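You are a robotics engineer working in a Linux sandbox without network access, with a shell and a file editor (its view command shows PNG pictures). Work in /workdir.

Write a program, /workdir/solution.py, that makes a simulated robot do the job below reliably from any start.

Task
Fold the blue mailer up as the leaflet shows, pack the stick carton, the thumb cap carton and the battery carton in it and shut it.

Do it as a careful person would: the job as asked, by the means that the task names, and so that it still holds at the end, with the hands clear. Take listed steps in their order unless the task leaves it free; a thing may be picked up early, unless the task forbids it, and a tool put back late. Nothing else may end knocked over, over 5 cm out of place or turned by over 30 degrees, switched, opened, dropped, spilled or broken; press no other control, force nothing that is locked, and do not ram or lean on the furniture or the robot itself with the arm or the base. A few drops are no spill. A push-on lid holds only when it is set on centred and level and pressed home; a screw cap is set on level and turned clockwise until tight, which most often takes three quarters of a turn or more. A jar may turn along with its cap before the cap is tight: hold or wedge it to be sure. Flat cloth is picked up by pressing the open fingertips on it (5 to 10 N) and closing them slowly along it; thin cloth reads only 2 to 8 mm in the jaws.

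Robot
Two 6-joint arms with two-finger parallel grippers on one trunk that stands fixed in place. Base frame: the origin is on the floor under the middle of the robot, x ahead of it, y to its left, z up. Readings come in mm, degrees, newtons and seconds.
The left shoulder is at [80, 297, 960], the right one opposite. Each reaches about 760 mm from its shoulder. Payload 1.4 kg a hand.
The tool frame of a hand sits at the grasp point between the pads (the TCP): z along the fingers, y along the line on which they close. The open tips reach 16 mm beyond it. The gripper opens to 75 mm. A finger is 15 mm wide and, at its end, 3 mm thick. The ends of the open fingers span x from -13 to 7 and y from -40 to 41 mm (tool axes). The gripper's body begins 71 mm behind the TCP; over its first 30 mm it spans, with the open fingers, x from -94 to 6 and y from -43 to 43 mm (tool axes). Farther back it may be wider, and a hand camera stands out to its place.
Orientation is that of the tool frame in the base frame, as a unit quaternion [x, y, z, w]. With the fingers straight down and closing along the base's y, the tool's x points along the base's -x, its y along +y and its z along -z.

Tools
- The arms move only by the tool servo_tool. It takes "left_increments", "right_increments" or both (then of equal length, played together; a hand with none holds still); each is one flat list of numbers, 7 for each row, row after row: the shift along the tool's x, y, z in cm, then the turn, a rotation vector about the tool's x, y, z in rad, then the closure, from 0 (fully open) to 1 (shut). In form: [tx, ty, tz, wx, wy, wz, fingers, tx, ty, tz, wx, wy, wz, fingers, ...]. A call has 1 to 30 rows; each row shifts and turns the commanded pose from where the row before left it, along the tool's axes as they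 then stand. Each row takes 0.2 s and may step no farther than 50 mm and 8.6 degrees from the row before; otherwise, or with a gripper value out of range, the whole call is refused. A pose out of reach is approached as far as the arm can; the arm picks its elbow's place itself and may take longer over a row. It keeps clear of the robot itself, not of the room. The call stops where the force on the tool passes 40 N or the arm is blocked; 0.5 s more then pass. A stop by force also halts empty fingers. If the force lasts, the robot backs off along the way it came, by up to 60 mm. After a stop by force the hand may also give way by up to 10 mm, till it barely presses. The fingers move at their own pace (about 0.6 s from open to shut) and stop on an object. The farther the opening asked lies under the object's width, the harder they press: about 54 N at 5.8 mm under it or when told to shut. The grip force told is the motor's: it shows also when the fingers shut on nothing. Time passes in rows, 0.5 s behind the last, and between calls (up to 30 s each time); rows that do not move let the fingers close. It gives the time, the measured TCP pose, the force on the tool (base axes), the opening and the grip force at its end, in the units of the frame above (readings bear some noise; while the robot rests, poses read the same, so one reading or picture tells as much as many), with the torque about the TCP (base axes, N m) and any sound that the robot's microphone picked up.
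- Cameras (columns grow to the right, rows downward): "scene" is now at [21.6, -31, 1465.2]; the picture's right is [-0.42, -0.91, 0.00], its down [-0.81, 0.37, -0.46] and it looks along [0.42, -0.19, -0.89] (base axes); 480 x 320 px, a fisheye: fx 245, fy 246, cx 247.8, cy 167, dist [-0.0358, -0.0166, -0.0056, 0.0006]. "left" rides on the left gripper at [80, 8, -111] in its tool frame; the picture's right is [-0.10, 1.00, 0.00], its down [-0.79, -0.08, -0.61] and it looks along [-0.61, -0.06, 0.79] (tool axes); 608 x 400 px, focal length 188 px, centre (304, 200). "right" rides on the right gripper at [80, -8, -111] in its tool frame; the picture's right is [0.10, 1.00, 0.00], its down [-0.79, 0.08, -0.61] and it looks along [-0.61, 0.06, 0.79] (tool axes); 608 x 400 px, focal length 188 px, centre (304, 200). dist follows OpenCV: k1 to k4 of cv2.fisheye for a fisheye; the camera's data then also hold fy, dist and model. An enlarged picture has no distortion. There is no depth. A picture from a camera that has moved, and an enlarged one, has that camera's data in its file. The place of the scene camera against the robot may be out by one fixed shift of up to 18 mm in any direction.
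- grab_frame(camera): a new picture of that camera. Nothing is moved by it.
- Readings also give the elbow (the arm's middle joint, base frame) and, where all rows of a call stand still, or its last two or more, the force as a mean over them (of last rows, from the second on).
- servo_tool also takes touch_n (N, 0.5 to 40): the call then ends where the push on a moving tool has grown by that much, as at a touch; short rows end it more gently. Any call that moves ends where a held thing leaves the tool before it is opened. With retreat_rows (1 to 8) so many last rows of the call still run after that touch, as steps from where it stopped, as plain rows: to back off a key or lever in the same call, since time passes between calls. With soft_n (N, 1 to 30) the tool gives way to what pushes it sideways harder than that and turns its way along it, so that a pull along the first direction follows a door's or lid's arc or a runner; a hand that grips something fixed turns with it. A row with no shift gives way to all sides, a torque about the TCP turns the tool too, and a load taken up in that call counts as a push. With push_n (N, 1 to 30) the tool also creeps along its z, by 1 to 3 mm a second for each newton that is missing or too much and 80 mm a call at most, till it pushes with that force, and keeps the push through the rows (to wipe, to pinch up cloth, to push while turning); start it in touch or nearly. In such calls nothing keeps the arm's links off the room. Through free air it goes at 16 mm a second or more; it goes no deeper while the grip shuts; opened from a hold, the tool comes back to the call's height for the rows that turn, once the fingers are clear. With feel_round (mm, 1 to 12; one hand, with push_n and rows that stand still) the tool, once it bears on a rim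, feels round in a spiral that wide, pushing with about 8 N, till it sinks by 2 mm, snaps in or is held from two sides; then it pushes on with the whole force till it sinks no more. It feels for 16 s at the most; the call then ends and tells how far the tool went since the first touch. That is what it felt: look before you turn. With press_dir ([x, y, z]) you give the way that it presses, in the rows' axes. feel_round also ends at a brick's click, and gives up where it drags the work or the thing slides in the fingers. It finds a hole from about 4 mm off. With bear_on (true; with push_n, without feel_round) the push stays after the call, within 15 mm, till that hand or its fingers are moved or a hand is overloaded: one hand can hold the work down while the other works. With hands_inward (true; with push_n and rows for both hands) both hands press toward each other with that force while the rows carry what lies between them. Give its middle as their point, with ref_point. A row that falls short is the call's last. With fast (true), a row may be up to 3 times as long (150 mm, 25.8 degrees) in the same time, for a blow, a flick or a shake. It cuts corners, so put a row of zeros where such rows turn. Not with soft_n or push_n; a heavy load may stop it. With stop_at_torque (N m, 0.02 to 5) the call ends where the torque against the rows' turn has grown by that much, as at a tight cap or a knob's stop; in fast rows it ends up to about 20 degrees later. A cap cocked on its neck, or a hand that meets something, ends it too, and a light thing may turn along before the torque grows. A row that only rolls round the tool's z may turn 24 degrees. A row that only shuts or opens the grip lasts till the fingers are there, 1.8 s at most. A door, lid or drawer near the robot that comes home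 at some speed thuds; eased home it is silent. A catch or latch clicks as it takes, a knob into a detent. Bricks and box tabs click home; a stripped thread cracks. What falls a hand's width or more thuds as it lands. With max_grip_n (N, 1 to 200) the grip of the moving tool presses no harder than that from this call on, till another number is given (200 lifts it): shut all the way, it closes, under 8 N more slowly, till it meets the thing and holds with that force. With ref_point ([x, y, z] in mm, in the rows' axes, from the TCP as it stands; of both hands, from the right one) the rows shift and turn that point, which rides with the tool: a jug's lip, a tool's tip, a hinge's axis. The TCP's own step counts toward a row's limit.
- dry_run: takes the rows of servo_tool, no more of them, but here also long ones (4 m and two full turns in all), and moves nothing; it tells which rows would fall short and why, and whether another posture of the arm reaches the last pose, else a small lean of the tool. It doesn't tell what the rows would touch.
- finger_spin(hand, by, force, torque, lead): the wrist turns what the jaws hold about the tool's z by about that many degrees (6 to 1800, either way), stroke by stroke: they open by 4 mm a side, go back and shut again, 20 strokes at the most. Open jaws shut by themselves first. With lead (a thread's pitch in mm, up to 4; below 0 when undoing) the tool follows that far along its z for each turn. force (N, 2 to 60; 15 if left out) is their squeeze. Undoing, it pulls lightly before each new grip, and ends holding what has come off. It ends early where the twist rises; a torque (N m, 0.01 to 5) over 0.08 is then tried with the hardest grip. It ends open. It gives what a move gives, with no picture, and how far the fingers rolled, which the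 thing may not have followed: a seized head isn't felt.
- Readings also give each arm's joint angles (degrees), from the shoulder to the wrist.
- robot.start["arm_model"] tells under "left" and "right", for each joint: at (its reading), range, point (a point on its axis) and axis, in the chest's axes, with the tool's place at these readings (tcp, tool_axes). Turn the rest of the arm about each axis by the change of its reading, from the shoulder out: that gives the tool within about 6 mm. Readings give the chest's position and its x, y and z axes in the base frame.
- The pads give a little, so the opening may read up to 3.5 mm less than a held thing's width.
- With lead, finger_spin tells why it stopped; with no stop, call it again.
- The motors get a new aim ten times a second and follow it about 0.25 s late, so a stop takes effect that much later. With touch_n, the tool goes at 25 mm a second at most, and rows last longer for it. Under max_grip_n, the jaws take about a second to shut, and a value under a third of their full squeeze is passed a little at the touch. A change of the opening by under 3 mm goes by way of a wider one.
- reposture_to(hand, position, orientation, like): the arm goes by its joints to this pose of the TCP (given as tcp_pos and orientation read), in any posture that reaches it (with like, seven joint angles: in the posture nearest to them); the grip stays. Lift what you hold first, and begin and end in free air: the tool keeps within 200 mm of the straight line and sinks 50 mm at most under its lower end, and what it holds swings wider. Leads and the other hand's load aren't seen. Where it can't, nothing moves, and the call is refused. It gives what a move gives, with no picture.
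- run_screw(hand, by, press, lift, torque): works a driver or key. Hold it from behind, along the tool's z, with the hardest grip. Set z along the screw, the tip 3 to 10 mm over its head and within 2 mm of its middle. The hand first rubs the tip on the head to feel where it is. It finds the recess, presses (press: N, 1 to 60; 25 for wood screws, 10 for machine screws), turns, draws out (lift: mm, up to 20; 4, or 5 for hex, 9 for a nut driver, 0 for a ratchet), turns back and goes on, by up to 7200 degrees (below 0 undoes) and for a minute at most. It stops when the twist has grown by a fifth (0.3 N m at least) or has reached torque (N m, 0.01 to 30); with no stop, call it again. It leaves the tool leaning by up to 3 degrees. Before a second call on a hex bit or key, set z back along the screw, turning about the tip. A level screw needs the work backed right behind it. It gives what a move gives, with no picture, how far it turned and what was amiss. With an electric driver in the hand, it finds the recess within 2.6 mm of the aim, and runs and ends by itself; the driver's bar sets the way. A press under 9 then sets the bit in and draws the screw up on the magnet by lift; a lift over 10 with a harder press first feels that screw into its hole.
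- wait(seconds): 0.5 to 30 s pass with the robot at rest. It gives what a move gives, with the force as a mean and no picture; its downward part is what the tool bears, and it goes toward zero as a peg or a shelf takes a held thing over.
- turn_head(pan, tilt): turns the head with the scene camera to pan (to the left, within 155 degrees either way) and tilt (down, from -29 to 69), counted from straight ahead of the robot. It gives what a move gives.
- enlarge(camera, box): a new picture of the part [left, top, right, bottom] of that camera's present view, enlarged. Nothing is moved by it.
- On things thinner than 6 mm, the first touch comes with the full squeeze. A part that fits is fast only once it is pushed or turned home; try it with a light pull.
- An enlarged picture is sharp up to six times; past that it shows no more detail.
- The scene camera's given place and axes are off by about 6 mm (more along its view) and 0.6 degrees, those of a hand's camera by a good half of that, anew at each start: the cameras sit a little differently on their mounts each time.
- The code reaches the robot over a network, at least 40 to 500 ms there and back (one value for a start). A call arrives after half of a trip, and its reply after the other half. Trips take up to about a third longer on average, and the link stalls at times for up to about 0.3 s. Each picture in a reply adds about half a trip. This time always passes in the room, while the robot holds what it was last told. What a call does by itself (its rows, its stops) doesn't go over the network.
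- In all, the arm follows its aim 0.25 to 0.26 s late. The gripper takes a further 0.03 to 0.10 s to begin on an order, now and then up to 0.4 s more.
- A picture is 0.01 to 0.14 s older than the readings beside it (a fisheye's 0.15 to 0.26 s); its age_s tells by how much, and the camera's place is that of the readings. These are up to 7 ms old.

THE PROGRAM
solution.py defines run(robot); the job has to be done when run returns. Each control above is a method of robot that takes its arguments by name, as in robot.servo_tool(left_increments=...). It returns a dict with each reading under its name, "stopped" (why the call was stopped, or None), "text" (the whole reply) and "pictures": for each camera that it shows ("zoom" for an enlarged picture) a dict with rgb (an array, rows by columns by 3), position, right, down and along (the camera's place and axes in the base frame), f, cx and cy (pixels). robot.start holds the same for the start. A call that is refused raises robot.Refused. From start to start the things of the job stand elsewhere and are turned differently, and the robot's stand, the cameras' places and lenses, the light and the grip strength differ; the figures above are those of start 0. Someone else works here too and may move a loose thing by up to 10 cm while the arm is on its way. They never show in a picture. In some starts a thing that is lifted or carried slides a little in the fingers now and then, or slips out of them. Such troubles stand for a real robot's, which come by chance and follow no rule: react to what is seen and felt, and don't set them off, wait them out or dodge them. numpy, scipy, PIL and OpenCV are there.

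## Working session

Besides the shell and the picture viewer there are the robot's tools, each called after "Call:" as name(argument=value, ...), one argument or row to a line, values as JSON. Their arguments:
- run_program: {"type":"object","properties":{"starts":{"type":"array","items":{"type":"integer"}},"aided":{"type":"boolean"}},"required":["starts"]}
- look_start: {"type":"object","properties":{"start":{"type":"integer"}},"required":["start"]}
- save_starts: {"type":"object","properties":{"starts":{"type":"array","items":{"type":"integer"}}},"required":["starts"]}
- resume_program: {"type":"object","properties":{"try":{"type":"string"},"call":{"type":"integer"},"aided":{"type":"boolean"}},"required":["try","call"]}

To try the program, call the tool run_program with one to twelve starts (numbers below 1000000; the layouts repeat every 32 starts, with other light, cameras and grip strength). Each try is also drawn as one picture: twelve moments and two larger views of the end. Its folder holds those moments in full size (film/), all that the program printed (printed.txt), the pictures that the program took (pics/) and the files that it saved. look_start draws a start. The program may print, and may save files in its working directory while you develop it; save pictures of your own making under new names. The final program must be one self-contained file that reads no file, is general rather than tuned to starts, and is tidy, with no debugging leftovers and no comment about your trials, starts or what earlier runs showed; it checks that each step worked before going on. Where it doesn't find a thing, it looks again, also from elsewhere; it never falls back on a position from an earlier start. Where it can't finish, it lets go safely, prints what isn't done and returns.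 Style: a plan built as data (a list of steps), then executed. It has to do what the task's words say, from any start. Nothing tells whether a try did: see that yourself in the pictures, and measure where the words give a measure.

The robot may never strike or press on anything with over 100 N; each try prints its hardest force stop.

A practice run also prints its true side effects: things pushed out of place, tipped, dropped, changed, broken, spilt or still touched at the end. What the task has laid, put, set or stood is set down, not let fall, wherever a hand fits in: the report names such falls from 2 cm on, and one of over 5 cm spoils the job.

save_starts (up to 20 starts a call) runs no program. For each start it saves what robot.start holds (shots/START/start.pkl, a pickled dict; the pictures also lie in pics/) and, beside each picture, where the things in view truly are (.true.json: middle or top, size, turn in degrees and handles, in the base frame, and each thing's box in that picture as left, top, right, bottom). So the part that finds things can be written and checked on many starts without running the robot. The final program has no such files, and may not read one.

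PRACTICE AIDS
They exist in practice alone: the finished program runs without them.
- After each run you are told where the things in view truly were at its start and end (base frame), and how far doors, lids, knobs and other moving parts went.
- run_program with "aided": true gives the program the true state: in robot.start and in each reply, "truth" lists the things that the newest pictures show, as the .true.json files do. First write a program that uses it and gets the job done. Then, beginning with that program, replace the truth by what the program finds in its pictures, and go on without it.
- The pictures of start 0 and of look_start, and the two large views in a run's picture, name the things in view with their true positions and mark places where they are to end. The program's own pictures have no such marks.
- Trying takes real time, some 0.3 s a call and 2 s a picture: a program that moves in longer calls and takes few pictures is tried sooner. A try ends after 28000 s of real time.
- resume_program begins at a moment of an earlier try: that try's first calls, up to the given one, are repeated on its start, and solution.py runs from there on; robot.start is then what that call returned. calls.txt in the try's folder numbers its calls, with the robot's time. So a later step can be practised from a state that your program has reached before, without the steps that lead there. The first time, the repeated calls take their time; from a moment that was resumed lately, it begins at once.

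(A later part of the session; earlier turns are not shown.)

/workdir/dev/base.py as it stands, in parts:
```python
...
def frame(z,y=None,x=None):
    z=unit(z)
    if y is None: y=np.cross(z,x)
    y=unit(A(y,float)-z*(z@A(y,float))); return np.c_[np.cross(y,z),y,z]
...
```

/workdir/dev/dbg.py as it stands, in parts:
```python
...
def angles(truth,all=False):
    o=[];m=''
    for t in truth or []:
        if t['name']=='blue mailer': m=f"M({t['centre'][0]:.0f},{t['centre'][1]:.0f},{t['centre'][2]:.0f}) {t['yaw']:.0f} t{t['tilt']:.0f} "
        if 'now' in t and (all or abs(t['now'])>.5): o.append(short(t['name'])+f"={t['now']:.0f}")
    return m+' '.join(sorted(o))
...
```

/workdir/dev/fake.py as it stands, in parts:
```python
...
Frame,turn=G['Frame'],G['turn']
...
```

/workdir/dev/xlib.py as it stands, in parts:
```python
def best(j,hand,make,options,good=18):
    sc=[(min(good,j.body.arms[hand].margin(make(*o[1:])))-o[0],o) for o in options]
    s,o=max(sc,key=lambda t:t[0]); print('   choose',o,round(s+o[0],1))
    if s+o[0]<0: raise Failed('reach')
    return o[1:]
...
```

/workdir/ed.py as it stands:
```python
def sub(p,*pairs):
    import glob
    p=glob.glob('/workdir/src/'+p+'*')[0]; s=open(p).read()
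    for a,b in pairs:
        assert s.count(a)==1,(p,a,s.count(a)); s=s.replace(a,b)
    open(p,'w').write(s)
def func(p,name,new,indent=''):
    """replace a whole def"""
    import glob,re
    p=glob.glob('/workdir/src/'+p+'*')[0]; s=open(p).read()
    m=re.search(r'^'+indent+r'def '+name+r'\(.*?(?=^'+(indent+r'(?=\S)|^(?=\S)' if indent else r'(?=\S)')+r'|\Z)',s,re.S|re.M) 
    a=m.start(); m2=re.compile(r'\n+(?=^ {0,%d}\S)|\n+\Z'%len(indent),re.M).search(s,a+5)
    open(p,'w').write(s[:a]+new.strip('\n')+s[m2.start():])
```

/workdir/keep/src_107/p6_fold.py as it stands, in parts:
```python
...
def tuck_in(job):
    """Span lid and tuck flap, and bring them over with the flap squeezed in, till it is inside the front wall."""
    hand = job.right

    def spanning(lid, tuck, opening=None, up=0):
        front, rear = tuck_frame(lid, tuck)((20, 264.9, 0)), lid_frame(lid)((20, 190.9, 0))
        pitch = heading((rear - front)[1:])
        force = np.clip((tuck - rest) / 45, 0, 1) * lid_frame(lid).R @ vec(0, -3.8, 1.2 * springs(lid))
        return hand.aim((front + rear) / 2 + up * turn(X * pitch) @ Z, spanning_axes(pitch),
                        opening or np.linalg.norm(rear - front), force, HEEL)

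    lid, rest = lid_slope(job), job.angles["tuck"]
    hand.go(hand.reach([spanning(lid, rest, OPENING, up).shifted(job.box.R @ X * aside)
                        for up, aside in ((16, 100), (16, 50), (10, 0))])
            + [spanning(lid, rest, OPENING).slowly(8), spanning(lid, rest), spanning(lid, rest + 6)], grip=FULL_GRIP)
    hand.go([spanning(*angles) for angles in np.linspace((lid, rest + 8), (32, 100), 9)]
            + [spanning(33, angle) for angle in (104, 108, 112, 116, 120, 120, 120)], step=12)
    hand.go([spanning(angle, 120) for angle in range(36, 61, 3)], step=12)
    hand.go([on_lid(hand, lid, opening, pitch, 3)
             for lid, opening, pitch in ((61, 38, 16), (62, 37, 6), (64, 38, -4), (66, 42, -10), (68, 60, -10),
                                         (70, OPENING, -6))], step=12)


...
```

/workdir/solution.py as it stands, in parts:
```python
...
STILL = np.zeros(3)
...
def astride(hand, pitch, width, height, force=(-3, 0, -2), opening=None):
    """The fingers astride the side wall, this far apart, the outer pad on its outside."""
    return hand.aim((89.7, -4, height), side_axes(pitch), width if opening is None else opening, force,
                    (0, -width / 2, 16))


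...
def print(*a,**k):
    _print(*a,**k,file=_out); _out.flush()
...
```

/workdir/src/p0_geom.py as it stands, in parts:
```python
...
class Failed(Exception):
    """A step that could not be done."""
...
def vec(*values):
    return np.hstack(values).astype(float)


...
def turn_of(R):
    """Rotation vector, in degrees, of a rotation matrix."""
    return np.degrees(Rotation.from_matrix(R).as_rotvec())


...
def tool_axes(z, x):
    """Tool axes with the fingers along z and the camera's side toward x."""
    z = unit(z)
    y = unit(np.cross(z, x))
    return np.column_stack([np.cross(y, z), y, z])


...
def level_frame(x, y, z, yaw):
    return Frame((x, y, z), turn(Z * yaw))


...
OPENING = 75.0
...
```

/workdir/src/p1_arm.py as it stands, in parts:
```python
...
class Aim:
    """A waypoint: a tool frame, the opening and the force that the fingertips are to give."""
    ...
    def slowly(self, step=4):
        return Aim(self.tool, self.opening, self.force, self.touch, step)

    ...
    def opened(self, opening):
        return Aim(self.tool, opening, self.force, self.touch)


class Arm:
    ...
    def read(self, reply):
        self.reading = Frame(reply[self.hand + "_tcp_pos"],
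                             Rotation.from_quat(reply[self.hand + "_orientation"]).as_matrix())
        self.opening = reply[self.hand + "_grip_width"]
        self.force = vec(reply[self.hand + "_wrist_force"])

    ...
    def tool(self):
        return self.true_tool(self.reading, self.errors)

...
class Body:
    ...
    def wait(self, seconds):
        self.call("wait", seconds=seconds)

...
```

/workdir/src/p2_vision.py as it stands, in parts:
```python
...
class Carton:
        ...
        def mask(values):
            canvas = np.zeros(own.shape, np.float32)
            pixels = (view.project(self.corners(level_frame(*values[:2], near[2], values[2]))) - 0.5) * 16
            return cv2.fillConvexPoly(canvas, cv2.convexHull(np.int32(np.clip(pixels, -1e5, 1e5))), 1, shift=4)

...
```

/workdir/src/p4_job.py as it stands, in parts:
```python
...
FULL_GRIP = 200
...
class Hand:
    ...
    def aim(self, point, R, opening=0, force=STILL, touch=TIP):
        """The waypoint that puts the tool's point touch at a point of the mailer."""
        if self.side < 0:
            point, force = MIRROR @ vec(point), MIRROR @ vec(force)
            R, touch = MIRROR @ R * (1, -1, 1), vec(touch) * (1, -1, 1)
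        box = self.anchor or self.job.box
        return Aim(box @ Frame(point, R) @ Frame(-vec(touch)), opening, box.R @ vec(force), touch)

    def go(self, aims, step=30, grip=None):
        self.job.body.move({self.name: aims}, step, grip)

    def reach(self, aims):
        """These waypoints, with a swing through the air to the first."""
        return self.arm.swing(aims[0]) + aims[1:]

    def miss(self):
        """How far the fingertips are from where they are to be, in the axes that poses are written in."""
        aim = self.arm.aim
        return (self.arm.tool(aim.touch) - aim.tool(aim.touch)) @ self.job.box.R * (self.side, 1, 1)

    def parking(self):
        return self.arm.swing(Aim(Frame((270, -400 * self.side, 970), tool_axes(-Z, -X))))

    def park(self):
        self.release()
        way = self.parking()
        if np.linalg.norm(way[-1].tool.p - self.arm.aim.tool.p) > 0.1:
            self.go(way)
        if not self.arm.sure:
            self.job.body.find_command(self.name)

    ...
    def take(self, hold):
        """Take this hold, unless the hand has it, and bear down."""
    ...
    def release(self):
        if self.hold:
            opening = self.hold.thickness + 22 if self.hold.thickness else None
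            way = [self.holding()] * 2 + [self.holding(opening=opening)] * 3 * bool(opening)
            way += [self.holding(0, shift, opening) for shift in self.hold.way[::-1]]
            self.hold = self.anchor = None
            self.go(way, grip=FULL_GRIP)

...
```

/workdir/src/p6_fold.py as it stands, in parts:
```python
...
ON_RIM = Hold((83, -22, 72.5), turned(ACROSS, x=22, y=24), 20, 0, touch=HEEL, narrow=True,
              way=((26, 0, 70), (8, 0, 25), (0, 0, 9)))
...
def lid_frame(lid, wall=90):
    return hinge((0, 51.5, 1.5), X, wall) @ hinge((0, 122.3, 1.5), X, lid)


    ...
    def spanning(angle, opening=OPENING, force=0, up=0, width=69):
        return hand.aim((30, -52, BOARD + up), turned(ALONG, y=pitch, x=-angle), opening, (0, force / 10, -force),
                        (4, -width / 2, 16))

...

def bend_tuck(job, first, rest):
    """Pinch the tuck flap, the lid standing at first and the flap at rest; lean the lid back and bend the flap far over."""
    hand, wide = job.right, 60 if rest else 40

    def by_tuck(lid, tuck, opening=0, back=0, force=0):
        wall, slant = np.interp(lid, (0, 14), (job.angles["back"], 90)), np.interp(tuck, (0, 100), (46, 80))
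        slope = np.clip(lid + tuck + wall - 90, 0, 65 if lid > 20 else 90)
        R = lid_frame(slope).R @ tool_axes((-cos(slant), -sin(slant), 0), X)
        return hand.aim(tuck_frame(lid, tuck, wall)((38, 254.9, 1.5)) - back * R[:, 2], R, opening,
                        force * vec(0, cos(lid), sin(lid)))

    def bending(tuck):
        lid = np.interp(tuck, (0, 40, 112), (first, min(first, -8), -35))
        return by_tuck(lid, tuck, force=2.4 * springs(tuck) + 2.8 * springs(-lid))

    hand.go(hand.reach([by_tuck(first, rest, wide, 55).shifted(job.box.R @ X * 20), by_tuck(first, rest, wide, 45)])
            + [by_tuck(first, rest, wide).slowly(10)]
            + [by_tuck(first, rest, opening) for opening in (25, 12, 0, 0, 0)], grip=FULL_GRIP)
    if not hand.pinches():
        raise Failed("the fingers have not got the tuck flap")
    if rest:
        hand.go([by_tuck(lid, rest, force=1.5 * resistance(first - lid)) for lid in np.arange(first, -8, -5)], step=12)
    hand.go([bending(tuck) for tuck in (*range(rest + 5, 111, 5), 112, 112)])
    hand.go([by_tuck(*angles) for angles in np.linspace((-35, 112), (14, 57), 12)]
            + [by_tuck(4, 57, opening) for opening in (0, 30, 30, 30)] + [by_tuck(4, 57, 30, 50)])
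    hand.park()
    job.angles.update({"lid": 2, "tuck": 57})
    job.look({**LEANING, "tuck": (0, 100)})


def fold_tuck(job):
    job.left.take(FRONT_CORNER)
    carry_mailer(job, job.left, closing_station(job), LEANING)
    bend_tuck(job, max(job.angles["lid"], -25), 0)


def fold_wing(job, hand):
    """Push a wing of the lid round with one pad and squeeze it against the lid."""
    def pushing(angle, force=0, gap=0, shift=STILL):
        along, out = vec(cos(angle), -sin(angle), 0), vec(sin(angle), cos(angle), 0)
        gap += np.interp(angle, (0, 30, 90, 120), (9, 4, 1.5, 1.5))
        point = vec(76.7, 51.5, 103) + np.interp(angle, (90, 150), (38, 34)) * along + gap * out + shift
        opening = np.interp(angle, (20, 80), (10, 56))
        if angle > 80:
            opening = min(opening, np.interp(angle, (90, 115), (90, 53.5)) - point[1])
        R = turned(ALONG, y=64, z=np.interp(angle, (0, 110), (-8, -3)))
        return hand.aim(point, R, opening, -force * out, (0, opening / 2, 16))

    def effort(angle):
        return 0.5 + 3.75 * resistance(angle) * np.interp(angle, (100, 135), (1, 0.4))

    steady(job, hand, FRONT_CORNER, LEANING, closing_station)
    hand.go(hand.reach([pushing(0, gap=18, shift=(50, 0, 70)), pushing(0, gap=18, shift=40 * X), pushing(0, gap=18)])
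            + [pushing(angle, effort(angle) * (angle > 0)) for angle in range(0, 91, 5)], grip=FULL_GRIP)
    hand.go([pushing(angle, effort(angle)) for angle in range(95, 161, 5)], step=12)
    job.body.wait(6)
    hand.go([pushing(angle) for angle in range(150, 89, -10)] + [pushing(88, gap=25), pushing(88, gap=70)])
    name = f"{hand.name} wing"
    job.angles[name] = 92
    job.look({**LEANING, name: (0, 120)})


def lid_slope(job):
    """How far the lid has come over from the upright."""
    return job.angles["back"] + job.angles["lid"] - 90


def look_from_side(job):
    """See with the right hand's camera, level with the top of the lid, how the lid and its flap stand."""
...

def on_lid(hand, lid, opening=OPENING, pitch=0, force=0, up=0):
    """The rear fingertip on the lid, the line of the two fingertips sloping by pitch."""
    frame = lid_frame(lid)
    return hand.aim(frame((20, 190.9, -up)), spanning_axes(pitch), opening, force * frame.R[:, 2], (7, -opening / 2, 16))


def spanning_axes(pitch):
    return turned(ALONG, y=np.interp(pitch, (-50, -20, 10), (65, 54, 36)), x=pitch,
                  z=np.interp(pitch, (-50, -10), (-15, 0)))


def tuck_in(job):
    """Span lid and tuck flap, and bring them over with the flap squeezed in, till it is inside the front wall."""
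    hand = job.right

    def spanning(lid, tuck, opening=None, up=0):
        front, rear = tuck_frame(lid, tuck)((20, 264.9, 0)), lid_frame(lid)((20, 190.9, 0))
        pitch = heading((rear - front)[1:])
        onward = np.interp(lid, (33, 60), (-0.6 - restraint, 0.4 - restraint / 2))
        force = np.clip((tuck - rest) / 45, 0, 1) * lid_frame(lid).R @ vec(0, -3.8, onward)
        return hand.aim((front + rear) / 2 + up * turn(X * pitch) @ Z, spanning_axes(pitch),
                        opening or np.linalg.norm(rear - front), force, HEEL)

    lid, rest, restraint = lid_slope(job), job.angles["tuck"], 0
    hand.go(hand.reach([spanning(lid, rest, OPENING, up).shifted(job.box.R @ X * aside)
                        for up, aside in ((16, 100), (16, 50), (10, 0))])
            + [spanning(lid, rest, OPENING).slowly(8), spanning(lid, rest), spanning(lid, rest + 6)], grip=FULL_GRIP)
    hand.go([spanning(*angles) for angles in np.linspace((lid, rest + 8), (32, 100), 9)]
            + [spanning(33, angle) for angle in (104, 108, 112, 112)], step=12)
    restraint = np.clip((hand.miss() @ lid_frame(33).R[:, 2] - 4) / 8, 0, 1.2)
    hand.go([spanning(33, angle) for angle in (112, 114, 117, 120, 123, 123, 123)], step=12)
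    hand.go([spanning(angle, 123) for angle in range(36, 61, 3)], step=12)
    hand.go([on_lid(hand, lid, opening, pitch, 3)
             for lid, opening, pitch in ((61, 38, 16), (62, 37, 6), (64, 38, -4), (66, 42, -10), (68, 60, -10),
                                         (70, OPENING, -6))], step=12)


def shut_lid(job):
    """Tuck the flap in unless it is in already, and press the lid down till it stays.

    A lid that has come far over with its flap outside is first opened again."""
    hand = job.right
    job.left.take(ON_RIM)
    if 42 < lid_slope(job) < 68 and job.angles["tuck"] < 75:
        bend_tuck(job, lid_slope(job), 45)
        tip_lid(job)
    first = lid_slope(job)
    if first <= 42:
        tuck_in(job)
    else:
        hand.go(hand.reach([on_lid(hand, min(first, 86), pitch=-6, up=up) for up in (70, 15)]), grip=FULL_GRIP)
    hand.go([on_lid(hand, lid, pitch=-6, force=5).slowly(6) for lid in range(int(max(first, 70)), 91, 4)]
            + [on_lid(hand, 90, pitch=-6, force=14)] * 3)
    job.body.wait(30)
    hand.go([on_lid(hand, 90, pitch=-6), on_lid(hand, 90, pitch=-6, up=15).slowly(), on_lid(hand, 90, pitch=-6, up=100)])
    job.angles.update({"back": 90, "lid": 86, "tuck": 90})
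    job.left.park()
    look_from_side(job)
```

```bash
cd /workdir && cat > e9.py <<'E'
import re
from ed import *
old=open('keep/src_107/p6_fold.py').read(); new=open('src/p6_fold.py').read()
a=old[old.index('def fold_tuck(job):'):old.index('def fold_wing(')]
new=new[:new.index('def bend_tuck(')]+a+new[new.index('def fold_wing('):]
open('src/p6_fold.py','w').write(new)
sub('p6',
("onward = np.interp(lid, (33, 60), (-0.6 - restraint, 0.4 - restraint / 2))","onward = np.interp(lid, (33, 60), (-restraint, 0.6 - restraint / 2))"),
("""for angle in (104, 108, 112, 112)], step=12)
    restraint = np.clip((hand.miss() @ lid_frame(33).R[:, 2] - 4) / 8, 0, 1.2)
    hand.go([spanning(33, angle) for angle in (112, 114, 117, 120, 123, 123, 123)], step=12)
    hand.go([spanning(angle, 123) for angle in range(36, 61, 3)], step=12)
""","""for angle in (104, 108, 112, 116, 120, 120, 120)], step=12)
    restraint = np.clip((hand.miss() @ lid_frame(33).R[:, 2] - 9) / 7, 0, 1.4)
    hand.go([spanning(angle, 120) for angle in (33, 33, 33, 33, *range(36, 61, 3))], step=12)
"""),
('''bring them over with the flap squeezed in, till it is inside the front wall."""''','''bring them over with the flap squeezed in, till it is inside the front wall.

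    Where the lid runs ahead in the squeeze, the hand holds it back."""'''),
("def on_lid(hand, lid, opening=OPENING, pitch=0, force=0, up=0):","def on_lid(hand, lid, opening=OPENING, pitch=-6, force=0, up=0, pull=0):"),
("""    return hand.aim(frame((20, 190.9, -up)), spanning_axes(pitch), opening, force * frame.R[:, 2], (7, -opening / 2, 16))""",
"""    return hand.aim(frame((20, 190.9, -up)), spanning_axes(pitch), opening, frame.R @ vec(0, pull, force),
                    (7, -opening / 2, 16))"""))
func('p6','shut_lid','''def shut_lid(job):
    """Tuck the flap in unless it is in already; press the lid down and draw it forward, and hold it till it stays."""
    hand, first = job.right, lid_slope(job)
    if 45 < first < 64:
        raise Failed("the tuck flap has stayed outside the front wall")
    job.left.take(ON_RIM)
    if first < 64:
        tuck_in(job)
    else:
        hand.go(hand.reach([on_lid(hand, min(first, 86), up=up) for up in (70, 15)]), grip=FULL_GRIP)
    hand.go([on_lid(hand, lid, force=5).slowly(6) for lid in range(int(max(first, 70)), 91, 4)]
            + [on_lid(hand, 90, force=14, pull=pull) for pull in (0, 0, 3, 6, 6, 6, 3)])
    job.body.wait(30)
    hand.go([on_lid(hand, 90), on_lid(hand, 90, up=15).slowly(), on_lid(hand, 90, up=100)])
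    job.angles.update({"back": 90, "lid": 86, "tuck": 90})
    job.left.park()
    look_from_side(job)
''')
s=open('src/p4_job.py').read()
i,j=s.index('    def parking(self):'),s.index('        if not self.arm.sure:\n            self.job.body.find_command')
s=s[:i]+'''    def park(self):
        """Go out of the way. The fingers shut only there, so that they take nothing along."""
        self.release()
        rest = Aim(Frame((270, -400 * self.side, 970), tool_axes(-Z, -X)))
        if np.linalg.norm(rest.tool.p - self.arm.aim.tool.p) > 0.1:
            self.go(self.reach([rest.opened(self.arm.aim.opening), rest]))
'''+s[j:]
open('src/p4_job.py','w').write(s)
E
python3 e9.py; sed -n '/^def fold_tuck/,/^def fold_wing/p;/^def on_lid/,$p' src/p6_fold.py; grep -n "parking\|bend_tuck" src/*.py fake.py; sed -n '/^def solve_joints/,$p' src/p1_arm.py | sed -n '/^class Arm/,$p'
```

```text
def fold_tuck(job):
    """Pinch the tuck flap and bend it far over, the lid leaning back."""
    hand = job.right

    def by_tuck(lid, tuck, opening=0, back=0, force=0):
        wall, slant = np.interp(lid, (0, 14), (job.angles["back"], 90)), np.interp(tuck, (0, 100), (46, 80))
        frame = tuck_frame(lid, tuck, wall)
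        R = lid_frame(max(0, lid + tuck + wall - 90)).R @ tool_axes((-cos(slant), -sin(slant), 0), X)
        return hand.aim(frame((38, 254.9, 1.5)) - back * R[:, 2], R, opening, force * vec(0, cos(lid), sin(lid)))

    def bending(tuck):
        lid = np.interp(tuck, (0, 40, 112), (first, min(first, -8), -35))
        return by_tuck(lid, tuck, force=2.4 * springs(tuck) + 2.8 * springs(-lid))

    job.left.take(FRONT_CORNER)
    carry_mailer(job, job.left, closing_station(job), LEANING)
    first = max(job.angles["lid"], -25)
    hand.go(hand.reach([by_tuck(first, 0, 40, 55).shifted(job.box.R @ X * 20), by_tuck(first, 0, 40, 45)])
            + [by_tuck(first, 0, 40).slowly(10)] + [by_tuck(first, 0, opening) for opening in (25, 12, 0, 0, 0)],
            grip=FULL_GRIP)
    if not hand.pinches():
        raise Failed("the fingers have not got the tuck flap")
    hand.go([bending(tuck) for tuck in (*range(5, 111, 5), 112, 112)])
    hand.go([by_tuck(*angles) for angles in np.linspace((-35, 112), (14, 57), 12)]
            + [by_tuck(4, 57, opening) for opening in (0, 30, 30, 30)] + [by_tuck(4, 57, 30, 50)])
    hand.park()
    job.angles.update({"lid": 2, "tuck": 57})
    job.look({**LEANING, "tuck": (0, 100)})


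def fold_wing(job, hand):
def on_lid(hand, lid, opening=OPENING, pitch=-6, force=0, up=0, pull=0):
    """The rear fingertip on the lid, the line of the two fingertips sloping by pitch."""
    frame = lid_frame(lid)
    return hand.aim(frame((20, 190.9, -up)), spanning_axes(pitch), opening, frame.R @ vec(0, pull, force),
                    (7, -opening / 2, 16))


def spanning_axes(pitch):
    return turned(ALONG, y=np.interp(pitch, (-50, -20, 10), (65, 54, 36)), x=pitch,
                  z=np.interp(pitch, (-50, -10), (-15, 0)))


def tuck_in(job):
    """Span lid and tuck flap, and bring them over with the flap squeezed in, till it is inside the front wall.

    Where the lid runs ahead in the squeeze, the hand holds it back."""
    hand = job.right

    def spanning(lid, tuck, opening=None, up=0):
        front, rear = tuck_frame(lid, tuck)((20, 264.9, 0)), lid_frame(lid)((20, 190.9, 0))
        pitch = heading((rear - front)[1:])
        onward = np.interp(lid, (33, 60), (-restraint, 0.6 - restraint / 2))
        force = np.clip((tuck - rest) / 45, 0, 1) * lid_frame(lid).R @ vec(0, -3.8, onward)
        return hand.aim((front + rear) / 2 + up * turn(X * pitch) @ Z, spanning_axes(pitch),
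                        opening or np.linalg.norm(rear - front), force, HEEL)

    lid, rest, restraint = lid_slope(job), job.angles["tuck"], 0
    hand.go(hand.reach([spanning(lid, rest, OPENING, up).shifted(job.box.R @ X * aside)
                        for up, aside in ((16, 100), (16, 50), (10, 0))])
            + [spanning(lid, rest, OPENING).slowly(8), spanning(lid, rest), spanning(lid, rest + 6)], grip=FULL_GRIP)
    hand.go([spanning(*angles) for angles in np.linspace((lid, rest + 8), (32, 100), 9)]
            + [spanning(33, angle) for angle in (104, 108, 112, 116, 120, 120, 120)], step=12)
    restraint = np.clip((hand.miss() @ lid_frame(33).R[:, 2] - 9) / 7, 0, 1.4)
    hand.go([spanning(angle, 120) for angle in (33, 33, 33, 33, *range(36, 61, 3))], step=12)
    hand.go([on_lid(hand, lid, opening, pitch, 3)
             for lid, opening, pitch in ((61, 38, 16), (62, 37, 6), (64, 38, -4), (66, 42, -10), (68, 60, -10),
                                         (70, OPENING, -6))], step=12)


def shut_lid(job):
    """Tuck the flap in unless it is in already; press the lid down and draw it forward, and hold it till it stays."""
    hand, first = job.right, lid_slope(job)
    if 45 < first < 64:
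        raise Failed("the tuck flap has stayed outside the front wall")
    job.left.take(ON_RIM)
    if first < 64:
        tuck_in(job)
    else:
        hand.go(hand.reach([on_lid(hand, min(first, 86), up=up) for up in (70, 15)]), grip=FULL_GRIP)
    hand.go([on_lid(hand, lid, force=5).slowly(6) for lid in range(int(max(first, 70)), 91, 4)]
            + [on_lid(hand, 90, force=14, pull=pull) for pull in (0, 0, 3, 6, 6, 6, 3)])
    job.body.wait(30)
    hand.go([on_lid(hand, 90), on_lid(hand, 90, up=15).slowly(), on_lid(hand, 90, up=100)])
    job.angles.update({"back": 90, "lid": 86, "tuck": 90})
    job.left.park()
    look_from_side(job)


src/p5_flat.py:85:    job.together(Hand.parking)
fake.py:81:G['sight_blank']=lambda *a:None; G['check_held']=lambda *a:None; G['survey']=lambda j:j.together(Hand.parking)
```

```bash
cd /workdir && cat > e10.py <<'E'
from ed import *
sub('p6',("    if 45 < first < 64:\n","    if 45 < first < 68 and job.angles[\"tuck\"] < 75:\n"),("    if first < 64:\n        tuck_in","    if first <= 45:\n        tuck_in"))
s=open('src/p4_job.py').read()
i,j=s.index('    def park(self):'),s.index('        if not self.arm.sure:\n            self.job.body.find_command')
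s=s[:i]+'''    def parking(self):
        """The way out of the work. The fingers shut only at its end, so that they take nothing along."""
        rest = Aim(Frame((270, -400 * self.side, 970), tool_axes(-Z, -X)))
        return self.reach([rest.opened(self.arm.aim.opening), rest])

    def park(self):
        self.release()
        way = self.parking()
        if np.linalg.norm(way[-1].tool.p - self.arm.aim.tool.p) > 0.1:
            self.go(way)
'''+s[j:]
open('src/p4_job.py','w').write(s)
E
python3 e10.py; cat src/p[0-9]* > solution.py; (timeout 280 python3 fake.py 1 3 4 13 2>&1 | tail -40); awk 'length>120{print FILENAME": "FNR": "length}' src/p*.py; python3 -m pyflakes solution.py 2>&1 | head; grep -n "#" solution.py | head -40; sed -n '/^class Arm/,$p' src/p1_arm.py
```

```text
1 c:g(590, -140) c:w(656, -140) c:o(518, -140) | |
3 c:w(510, -214) c:g(516, -142) c:o(582, -214) | |
4 c:o(514, -168) r d:g(571, -75) c:g(580, -168) r d:w(612, 12) c:w(646, -168) | |
13 c:g(512, -156) c:w(578, -156) r d:o(439, -18) c:o(620, -84) | |
src/p1_arm.py: 95: 127
src/p2_vision.py: 125: 122
src/p2_vision.py: 392: 126
src/p6_fold.py: 320: 122
python3.13: No module named pyflakes
17:# ---------------------------------------------------------------- geometry
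89:# -------------------------------------------------------------- kinematics
154:# -------------------------------------------------------------------- arms
377:# ------------------------------------------------------ the mailer's shape
455:# ------------------------------------------------------------------ vision
771:# ------------------------------------------------------------- calibration
815:# ------------------------------------------------------- hands at the work
1037:# ---------------------------------------------------- looking and laying out
1139:# ----------------------------------------------------------------- cartons
1396:# ------------------------------------------------------- folding the mailer
1911:# ---------------------------------------------------------------- the plan
class Arm:
    """One arm: what it reads, what it was told, and how both differ from where it truly is."""

    def __init__(self, hand, reply):
        self.hand = hand
        self.errors, self.sightings = np.zeros(18), []
        self.read(reply)
        self.settle()

    def read(self, reply):
        self.reading = Frame(reply[self.hand + "_tcp_pos"],
                             Rotation.from_quat(reply[self.hand + "_orientation"]).as_matrix())
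        self.opening = reply[self.hand + "_grip_width"]
        self.force = vec(reply[self.hand + "_wrist_force"])

    def settle(self):
        """Take the measured pose as the commanded one, as the robot does after a stop."""
        self.command = self.reading
        self.aim = Aim(self.tool, getattr(self, "aim", self).opening)
        self.joints = solve_joints(self.hand, self.reading)[0]
        self.slack, self.sure = np.zeros(6), False

    def base_error(self, errors):
        pivot = shoulder(self.hand)
        return Frame(pivot + errors[:3], turn(errors[3:6])) @ Frame(-pivot)

    def true_tool(self, reading, errors):
        q = solve_joints(self.hand, reading)[0]
        q = q + errors[6:12] + SAG * gravity_torques(*chain(self.hand, q))
        return self.base_error(errors) @ chain(self.hand, q)[0]

    def mount_error(self, errors):
        return Frame(errors[12:15], turn(errors[15:18]))

    @property
    def tool(self):
        return self.true_tool(self.reading, self.errors)

    def camera_error(self):
        return self.tool @ self.mount_error(self.errors) @ self.reading.inverse()

    def joints_for(self, tool):
        q, margin = solve_joints(self.hand, self.base_error(self.errors).inverse() @ tool)
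        return q - self.errors[6:12] - SAG * gravity_torques(*chain(self.hand, q)), margin

    def margin(self, aims):
        room = []
        for aim in aims:
            q, margin = self.joints_for(aim.tool)
            tool = chain(self.hand, q)[0]
            room.append(min(solve_joints(self.hand, tool)[1], chest_clearance(tool)) if margin > 0 else margin)
        return min(room)

    def swing(self, aim):
        """Waypoints to an aim along a straight line of the joints."""
        start, end = (solve_joints(self.hand, a.tool)[0] for a in (self.aim, aim))
        count = int(np.abs(end - start).max() / 6) + 1
        return [Aim(chain(self.hand, start + (end - start) * i / count)[0], aim.opening, step=45)
                for i in range(1, count)] + [aim]

    def path(self, aims, usual):
        """The waypoints filled in so that no step is longer than step mm or 6 degrees."""
        filled, last = [], self.aim
        for aim in aims:
            step = aim.step or usual
            length = max(np.linalg.norm(aim.tool.p - last.tool.p) / step,
                         np.linalg.norm(turn_of(last.tool.R.T @ aim.tool.R)) / (step / 5.5 if step > 33 else min(6, step / 3)),
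                         np.linalg.norm(aim.force - last.force) / 5)
            count = max(1, int(np.ceil(length - 1e-6)))
            filled += [last.toward(aim, (i + 1) / count) for i in range(count)]
            last = aim
        return filled

    def rows_to(self, aim):
        """Servo rows to one waypoint, leading the joints by their friction and by the wanted force."""
        q = self.joints_for(aim.tool)[0]
        tool, points, axes = chain(self.hand, q)
        self.slack = np.clip(self.slack + 2 * (q - self.joints), -TRAIL, TRAIL)
        lead = joint_torques(points, axes, tool(aim.touch), aim.force) / STIFFNESS
        goal = chain(self.hand, q + self.slack + lead)[0]
        size = max(np.linalg.norm(goal.p - self.command.p) / 48,
                   np.linalg.norm(turn_of(self.command.R.T @ goal.R)) / 8.4)
        count, start, rows = max(1, int(np.ceil(size))), self.command, []
        for i in range(count):
            following = start.toward(goal, (i + 1) / count)
            step = self.command.inverse() @ following
            rows.append([*step.p / 10, *np.radians(turn_of(step.R)), np.clip(1 - aim.opening / OPENING, 0, 1)])
            self.command = following
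        self.aim, self.joints = aim, q
        return rows


class Body:
    """The robot with both arms and its cameras."""

    def __init__(self, robot):
        self.robot = robot
        self.arms = {hand: Arm(hand, robot.start) for hand in HANDS}
        self.head_error = Frame()
        self.gains = {camera: np.ones(3) for camera in ("scene", *HANDS)}
        self.reply, self.wide, self.clicks = robot.start, None, 0

    def ask(self, control, **arguments):
        try:
            return getattr(self.robot, control)(**arguments)
        except self.robot.Refused as refusal:
            self.settle()
            raise Failed(str(refusal))

    def call(self, control, **arguments):
        self.reply = self.ask(control, **arguments)
        self.clicks += "heard: click" in self.reply["text"]
        for arm in self.arms.values():
            arm.read(self.reply)

    def settle(self):
        for arm in self.arms.values():
            arm.settle()

    def wait(self, seconds):
        self.call("wait", seconds=seconds)

    def move(self, ways, step=30, grip=None):
        """Play lists of waypoints together, one list for each hand named."""
        paths = {hand: self.arms[hand].path(aims, step) for hand, aims in ways.items()}
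        for _ in range(6):
            aims = {hand: arm.aim for hand, arm in self.arms.items()}
            reached = self.play(paths, grip)
            if reached is None:
                return
            self.settle()
            if "left the tool" not in (self.reply["stopped"] or ""):
                break
            paths = {hand: paths[hand][reached:] or paths[hand][-1:] if hand in paths else [aims[hand]]
                     for hand in HANDS}
        raise Failed(self.reply["stopped"] or "a pose was out of reach")

    def play(self, paths, grip):
        """Send the rows of these paths; the number of the waypoint at which the robot stopped, if it did."""
        rows, owners = {hand: [] for hand in paths}, []
        for i in range(max(map(len, paths.values()))):
            for hand, path in paths.items():
                rows[hand] += self.arms[hand].rows_to(path[min(i, len(path) - 1)])
            owners += [i] * (max(map(len, rows.values())) - len(owners))
            for played in rows.values():
                played += [[0] * 6 + played[-1][6:]] * (len(owners) - len(played))
        for first in range(0, len(owners), 30):
            self.call("servo_tool", **({"max_grip_n": grip} if grip else {}), **{
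                hand + "_increments": [float(v) for row in played[first:first + 30] for v in row]
                for hand, played in rows.items()})
            if self.reply["stopped"] or "out of reach" in self.reply["text"]:
                row = re.search(r"row (\d+)", self.reply["stopped"] or self.reply["text"])
                return owners[min(first + int(row[1]) - 1, len(owners) - 1)] if row else 0
        return None

    def find_command(self, hand):
        """After a stop the commanded pose is known only roughly: come to rest from two sides and correct it."""
        arm, misses = self.arms[hand], []
        here = arm.aim
        for swing in (1.5, -1.5):
            aside = Aim(chain(hand, solve_joints(hand, here.tool)[0] + swing)[0], here.opening)
            self.move({hand: [aside, aside, here, here]})
            misses.append(arm.reading @ chain(hand, arm.joints)[0].inverse())
        arm.command, arm.sure = misses[0].toward(misses[1], 0.5) @ arm.command, True

    def picture(self, camera):
        error = self.head_error if camera == "scene" else self.arms[camera].camera_error()
        return View(self.ask("grab_frame", camera=camera)["pictures"][camera], error, self.gains[camera])

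    def balanced_picture(self, camera):
        """A picture of the blank, after which this camera's colours are balanced."""
        view = self.picture(camera)
        gain = view.card_gain()
        self.gains[camera] = self.gains[camera] * gain
        view.balance(gain)
        return view

    def face(self, pan, tilt):
        self.call("turn_head", pan=pan, tilt=tilt)
        self.wide = self.balanced_picture("scene")

    def close_up(self, point, radius):
        """An enlarged picture from the head of what lies within radius of a point."""
        middle = self.wide.project(point)
        half = self.wide.f * radius / np.linalg.norm(point - self.wide.frame.p)
        height, width = self.wide.rgb.shape[:2]
        box = np.clip(vec(middle - half, middle + half), 0, (width, height) * 2)
        data = self.ask("enlarge", camera="scene", box=[int(v) for v in box])["pictures"]["zoom"]
        return View(data, self.head_error, self.gains["scene"])

    def correct_head(self, change):
        self.head_error = change @ self.head_error
        self.wide.frame = change @ self.wide.frame
```

```bash
cd /workdir && sed -n '125p;391,393p' src/p2_vision.py; sed -n '305,325p' src/p6_fold.py; head -16 solution.py; cat > unused.py <<'E'
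import ast,re,collections
src=open('solution.py').read(); t=ast.parse(src)
words=collections.Counter(re.findall(r'[A-Za-z_]\w*',src))
for n in ast.walk(t):
    if isinstance(n,(ast.FunctionDef,ast.ClassDef)) and words[n.name]<2 and not n.name.startswith('__'): print('unused def',n.name)
    if isinstance(n,ast.Name) and isinstance(n.ctx,ast.Store) and words[n.id]<2 and n.id!='_': print('unused name',n.id,n.lineno)
    if isinstance(n,ast.Attribute) and isinstance(n.ctx,ast.Store) and words[n.attr]<2: print('unused attr',n.attr)
    if isinstance(n,(ast.Import,ast.ImportFrom)):
        for a in n.names:
            if words[(a.asname or a.name)]<2: print('unused import',a.name)
    if isinstance(n,ast.FunctionDef):
        used={x.id for x in ast.walk(n) if isinstance(x,ast.Name) and isinstance(x.ctx,ast.Load)}
        for a in n.args.args:
            if a.arg not in used and a.arg!='self': print('unused arg',n.name,a.arg)
        for x in ast.walk(n):
            if isinstance(x,ast.Name) and isinstance(x.ctx,ast.Store) and x.id not in used and x.id!='_': print('unused local',n.name,x.id)
import builtins
defined=set(dir(builtins))|{x.id for x in ast.walk(t) if isinstance(x,ast.Name) and isinstance(x.ctx,ast.Store)}|{x.name for x in ast.walk(t) if isinstance(x,(ast.FunctionDef,ast.ClassDef,ast.ExceptHandler))}|{x.arg for x in ast.walk(t) if isinstance(x,ast.arg)}|{(a.asname or a.name) for x in ast.walk(t) if isinstance(x,(ast.Import,ast.ImportFrom)) for a in x.names}
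print('undefined',{x.id for x in ast.walk(t) if isinstance(x,ast.Name)}-defined)
E
python3 unused.py; grep -n -i "truth\|open(\|print(\|start [0-9]\|layout\|trial" solution.py
```

```text
        return cv2.remap(image, grid[..., 0], grid[..., 1], cv2.INTER_LINEAR).reshape(points.shape[:-1] + image.shape[2:])
                         for yaw in (0, 45, 90, 135)), key=lambda found: found[1])
        return level_frame(*best[:2], near[2], best[2]) if top > 0.45 * np.vdot(mask(best), 0.3 + 0.7 * telling) > 0 else None

    def on_top(height, force=0, y=-10):
        return hand.aim((84, y, height), turned(ALONG, y=20, x=18), 0, -force * Z, (3, 0, 16))

    clicks = job.body.clicks
    hand.go([astride(hand, 0, width, 20, -X) for width in (26, 18)] + [astride(hand, 0, 11, 20, STILL, 0)] * 5, grip=26)
    if hand.arm.opening > 2 * BOARD:
        job.curled.add(hand.name)
    for height in (13, 10):
        if hand.arm.opening > SIDE_WALL.thickness + 2.5:
            hand.go([astride(hand, 0, width, height, STILL) for width in (30, 30, 30, 20)]
                    + [astride(hand, 0, 11, height, STILL, 0)] * 5, grip=FULL_GRIP)
    for slack, start, press, grips in ((13, 24, 15, (6, 11, 17, 25)), (18, 24, 15, (6, 11, 17, 25)),
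                                       (15, 34, 18, (10, 20)), (15, 38, 20, (15, 25))):
        if job.body.clicks > clicks or not hand.pinches(SIDE_WALL.thickness):
            break
        hand.go([astride(hand, 0, 10, height, STILL, opening) for height, opening in ((18, 0), (18, slack), (20, slack))])
        hand.go([astride(hand, 0, 10, start, STILL, opening) for opening in (slack, 0, 0, 0, 0, 0)]
                + [astride(hand, 0, 10, start - drop, -min(1, 0.2 + drop / 15) * press * Z, 0)
                   for drop in (2, 5, 8, 11, 13, 14, 14)], grip=grips[0])
        for grip in grips[1:]:
            if job.body.clicks == clicks:
import itertools
import re

import cv2
import numpy as np
from scipy.optimize import least_squares, minimize
from scipy.spatial.transform import Rotation

HANDS = {"left": 1, "right": -1}
X, Y, Z = np.eye(3)


class Failed(Exception):
    """A step that could not be done."""


unused def run
undefined set()
562:                for trial in (best + step, best - step):
563:                    value = score(trial)
565:                        best, top = trial, value
752:    def footprint(self, grown):
1221:    return job.table.sample(area, frame(carton.footprint(grown))).any()
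2020:            print(f"Could not {step.name}: {reason}.")
2021:            print("Not done:", ", ".join(later.name for later in plan[number:]))
2023:    print("The mailer is folded, packed and shut.")
```

```bash
cd /workdir && cat > e11.py <<'E'
from ed import *
sub('p1',("""            length = max(np.linalg.norm(aim.tool.p - last.tool.p) / step,
                         np.linalg.norm(turn_of(last.tool.R.T @ aim.tool.R)) / (step / 5.5 if step > 33 else min(6, step / 3)),
""","""            angle = step / 5.5 if step > 33 else min(6, step / 3)
            length = max(np.linalg.norm(aim.tool.p - last.tool.p) / step,
                         np.linalg.norm(turn_of(last.tool.R.T @ aim.tool.R)) / angle,
"""),('"""The waypoints filled in so that no step is longer than step mm or 6 degrees."""','"""The waypoints filled in with short steps: their own, in mm, or the usual ones."""'))
sub('p2',("        return cv2.remap(image, grid[..., 0], grid[..., 1], cv2.INTER_LINEAR).reshape(points.shape[:-1] + image.shape[2:])",
"        values = cv2.remap(image, grid[..., 0], grid[..., 1], cv2.INTER_LINEAR)\n        return values.reshape(points.shape[:-1] + image.shape[2:])"),
("        return level_frame(*best[:2], near[2], best[2]) if top > 0.45 * np.vdot(mask(best), 0.3 + 0.7 * telling) > 0 else None",
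"        needed = 0.45 * np.vdot(mask(best), 0.3 + 0.7 * telling)\n        return level_frame(*best[:2], near[2], best[2]) if top > needed > 0 else None"))
sub('p6',("        hand.go([astride(hand, 0, 10, height, STILL, opening) for height, opening in ((18, 0), (18, slack), (20, slack))])",
"        hand.go([astride(hand, 0, 10, height, STILL, opening)\n                 for height, opening in ((18, 0), (18, slack), (20, slack))])"))
s=open('src/p0_geom.py').read()
if not s.startswith('"""'):
    s='''"""Fold the blue mailer from its flat blank, pack the three cartons in it and shut it.

Lengths are in mm, angles in degrees and forces in N. The plan is in make_plan, at the end."""
'''+s
    open('src/p0_geom.py','w').write(s)
E
python3 e11.py; sed -i 's/for trial in (best + step, best - step)/for guess in (best + step, best - step)/; s/value = score(trial)/value = score(guess)/; s/best, top = trial, value/best, top = guess, value/' src/p2_vision.py; sed -n '/^def climb/,/^def /p' src/p2_vision.py | head -24; grep -n "guess" src/p2_vision.py; sed -n '/def path/,/return filled/p' src/p1_arm.py; sed -n '376,396p' src/p2_vision.py; cat src/p[0-9]* > solution.py; python3 unused.py; awk 'length>120{print FILENAME": "FNR": "length}' src/p*.py; head -8 solution.py; timeout 200 python3 fake.py 1 13 2>&1 | tail
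```

```text
def climb(score, start, steps, rounds=4):
    """The best values near start, found by steps (one for each value, or rows of them) halved from round to round."""
    best, top, steps = vec(start), score(vec(start)), np.diag(steps) if np.ndim(steps) == 1 else np.array(steps)
    for _ in range(rounds):
        for _ in range(8):
            before = top
            for step in steps:
                for guess in (best + step, best - step):
                    value = score(guess)
                    if value > top:
                        best, top = guess, value
                        break
            if top == before:
                break
        steps = steps / 2
    return best, top


def draw_mailer(view, frames, shape):
187:                for guess in (best + step, best - step):
188:                    value = score(guess)
190:                        best, top = guess, value
    def path(self, aims, usual):
        """The waypoints filled in with short steps: their own, in mm, or the usual ones."""
        filled, last = [], self.aim
        for aim in aims:
            step = aim.step or usual
            angle = step / 5.5 if step > 33 else min(6, step / 3)
            length = max(np.linalg.norm(aim.tool.p - last.tool.p) / step,
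                         np.linalg.norm(turn_of(last.tool.R.T @ aim.tool.R)) / angle,
                         np.linalg.norm(aim.force - last.force) / 5)
            count = max(1, int(np.ceil(length - 1e-6)))
            filled += [last.toward(aim, (i + 1) / count) for i in range(count)]
            last = aim
        return filled

    def footprint(self, grown):
        return (self.size / 2 + vec(grown, 0)) * [(x, y, 0) for x in (-1, -0.5, 0, 0.5, 1) for y in (-1, 0, 1)]

    def fit(self, view, near, table):
        """Find the carton in a picture, about a point under it; its frame, or None if it is not there."""
        own = cv2.morphologyEx(np.uint8(view.carton(self.colour, 0.5)), cv2.MORPH_CLOSE, np.ones((7, 7))) > 0
        telling = table.behind(view) if self.colour == "white" else np.ones(own.shape, bool)
        weights = np.where(own, telling, -1.0 * (view.wood() | (view.blue > 0.15))).astype(np.float32)

        def mask(values):
            canvas = np.zeros(own.shape, np.float32)
            pixels = (view.project(self.corners(level_frame(*values[:2], near[2], values[2]))) - 0.5) * 16
            return cv2.fillConvexPoly(canvas, cv2.convexHull(np.int32(np.clip(pixels, -1e5, 1e5))), 1, shift=4)

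        best, top = max((climb(lambda values: np.vdot(mask(values), weights), (*near[:2], yaw), (10, 10, 12), 5)
                         for yaw in (0, 45, 90, 135)), key=lambda found: found[1])
        needed = 0.45 * np.vdot(mask(best), 0.3 + 0.7 * telling)
        return level_frame(*best[:2], near[2], best[2]) if top > needed > 0 else None


unused def run
undefined set()
"""Fold the blue mailer from its flat blank, pack the three cartons in it and shut it.

Lengths are in mm, angles in degrees and forces in N. The plan is in make_plan, at the end."""
import itertools
import re

import cv2
import numpy as np
1 c:g(590, -140) c:w(656, -140) c:o(518, -140) | |
13 c:g(512, -156) c:w(578, -156) r d:o(439, -18) c:o(620, -84) | |
```

```bash
cd /workdir && rm -rf keep/src_109 && cp -r src keep/src_109 && cp solution.py keep/solution_109.py && md5sum solution.py
```

```text
5702b9c24d60291d412a00af9ba6dd50  solution.py
```

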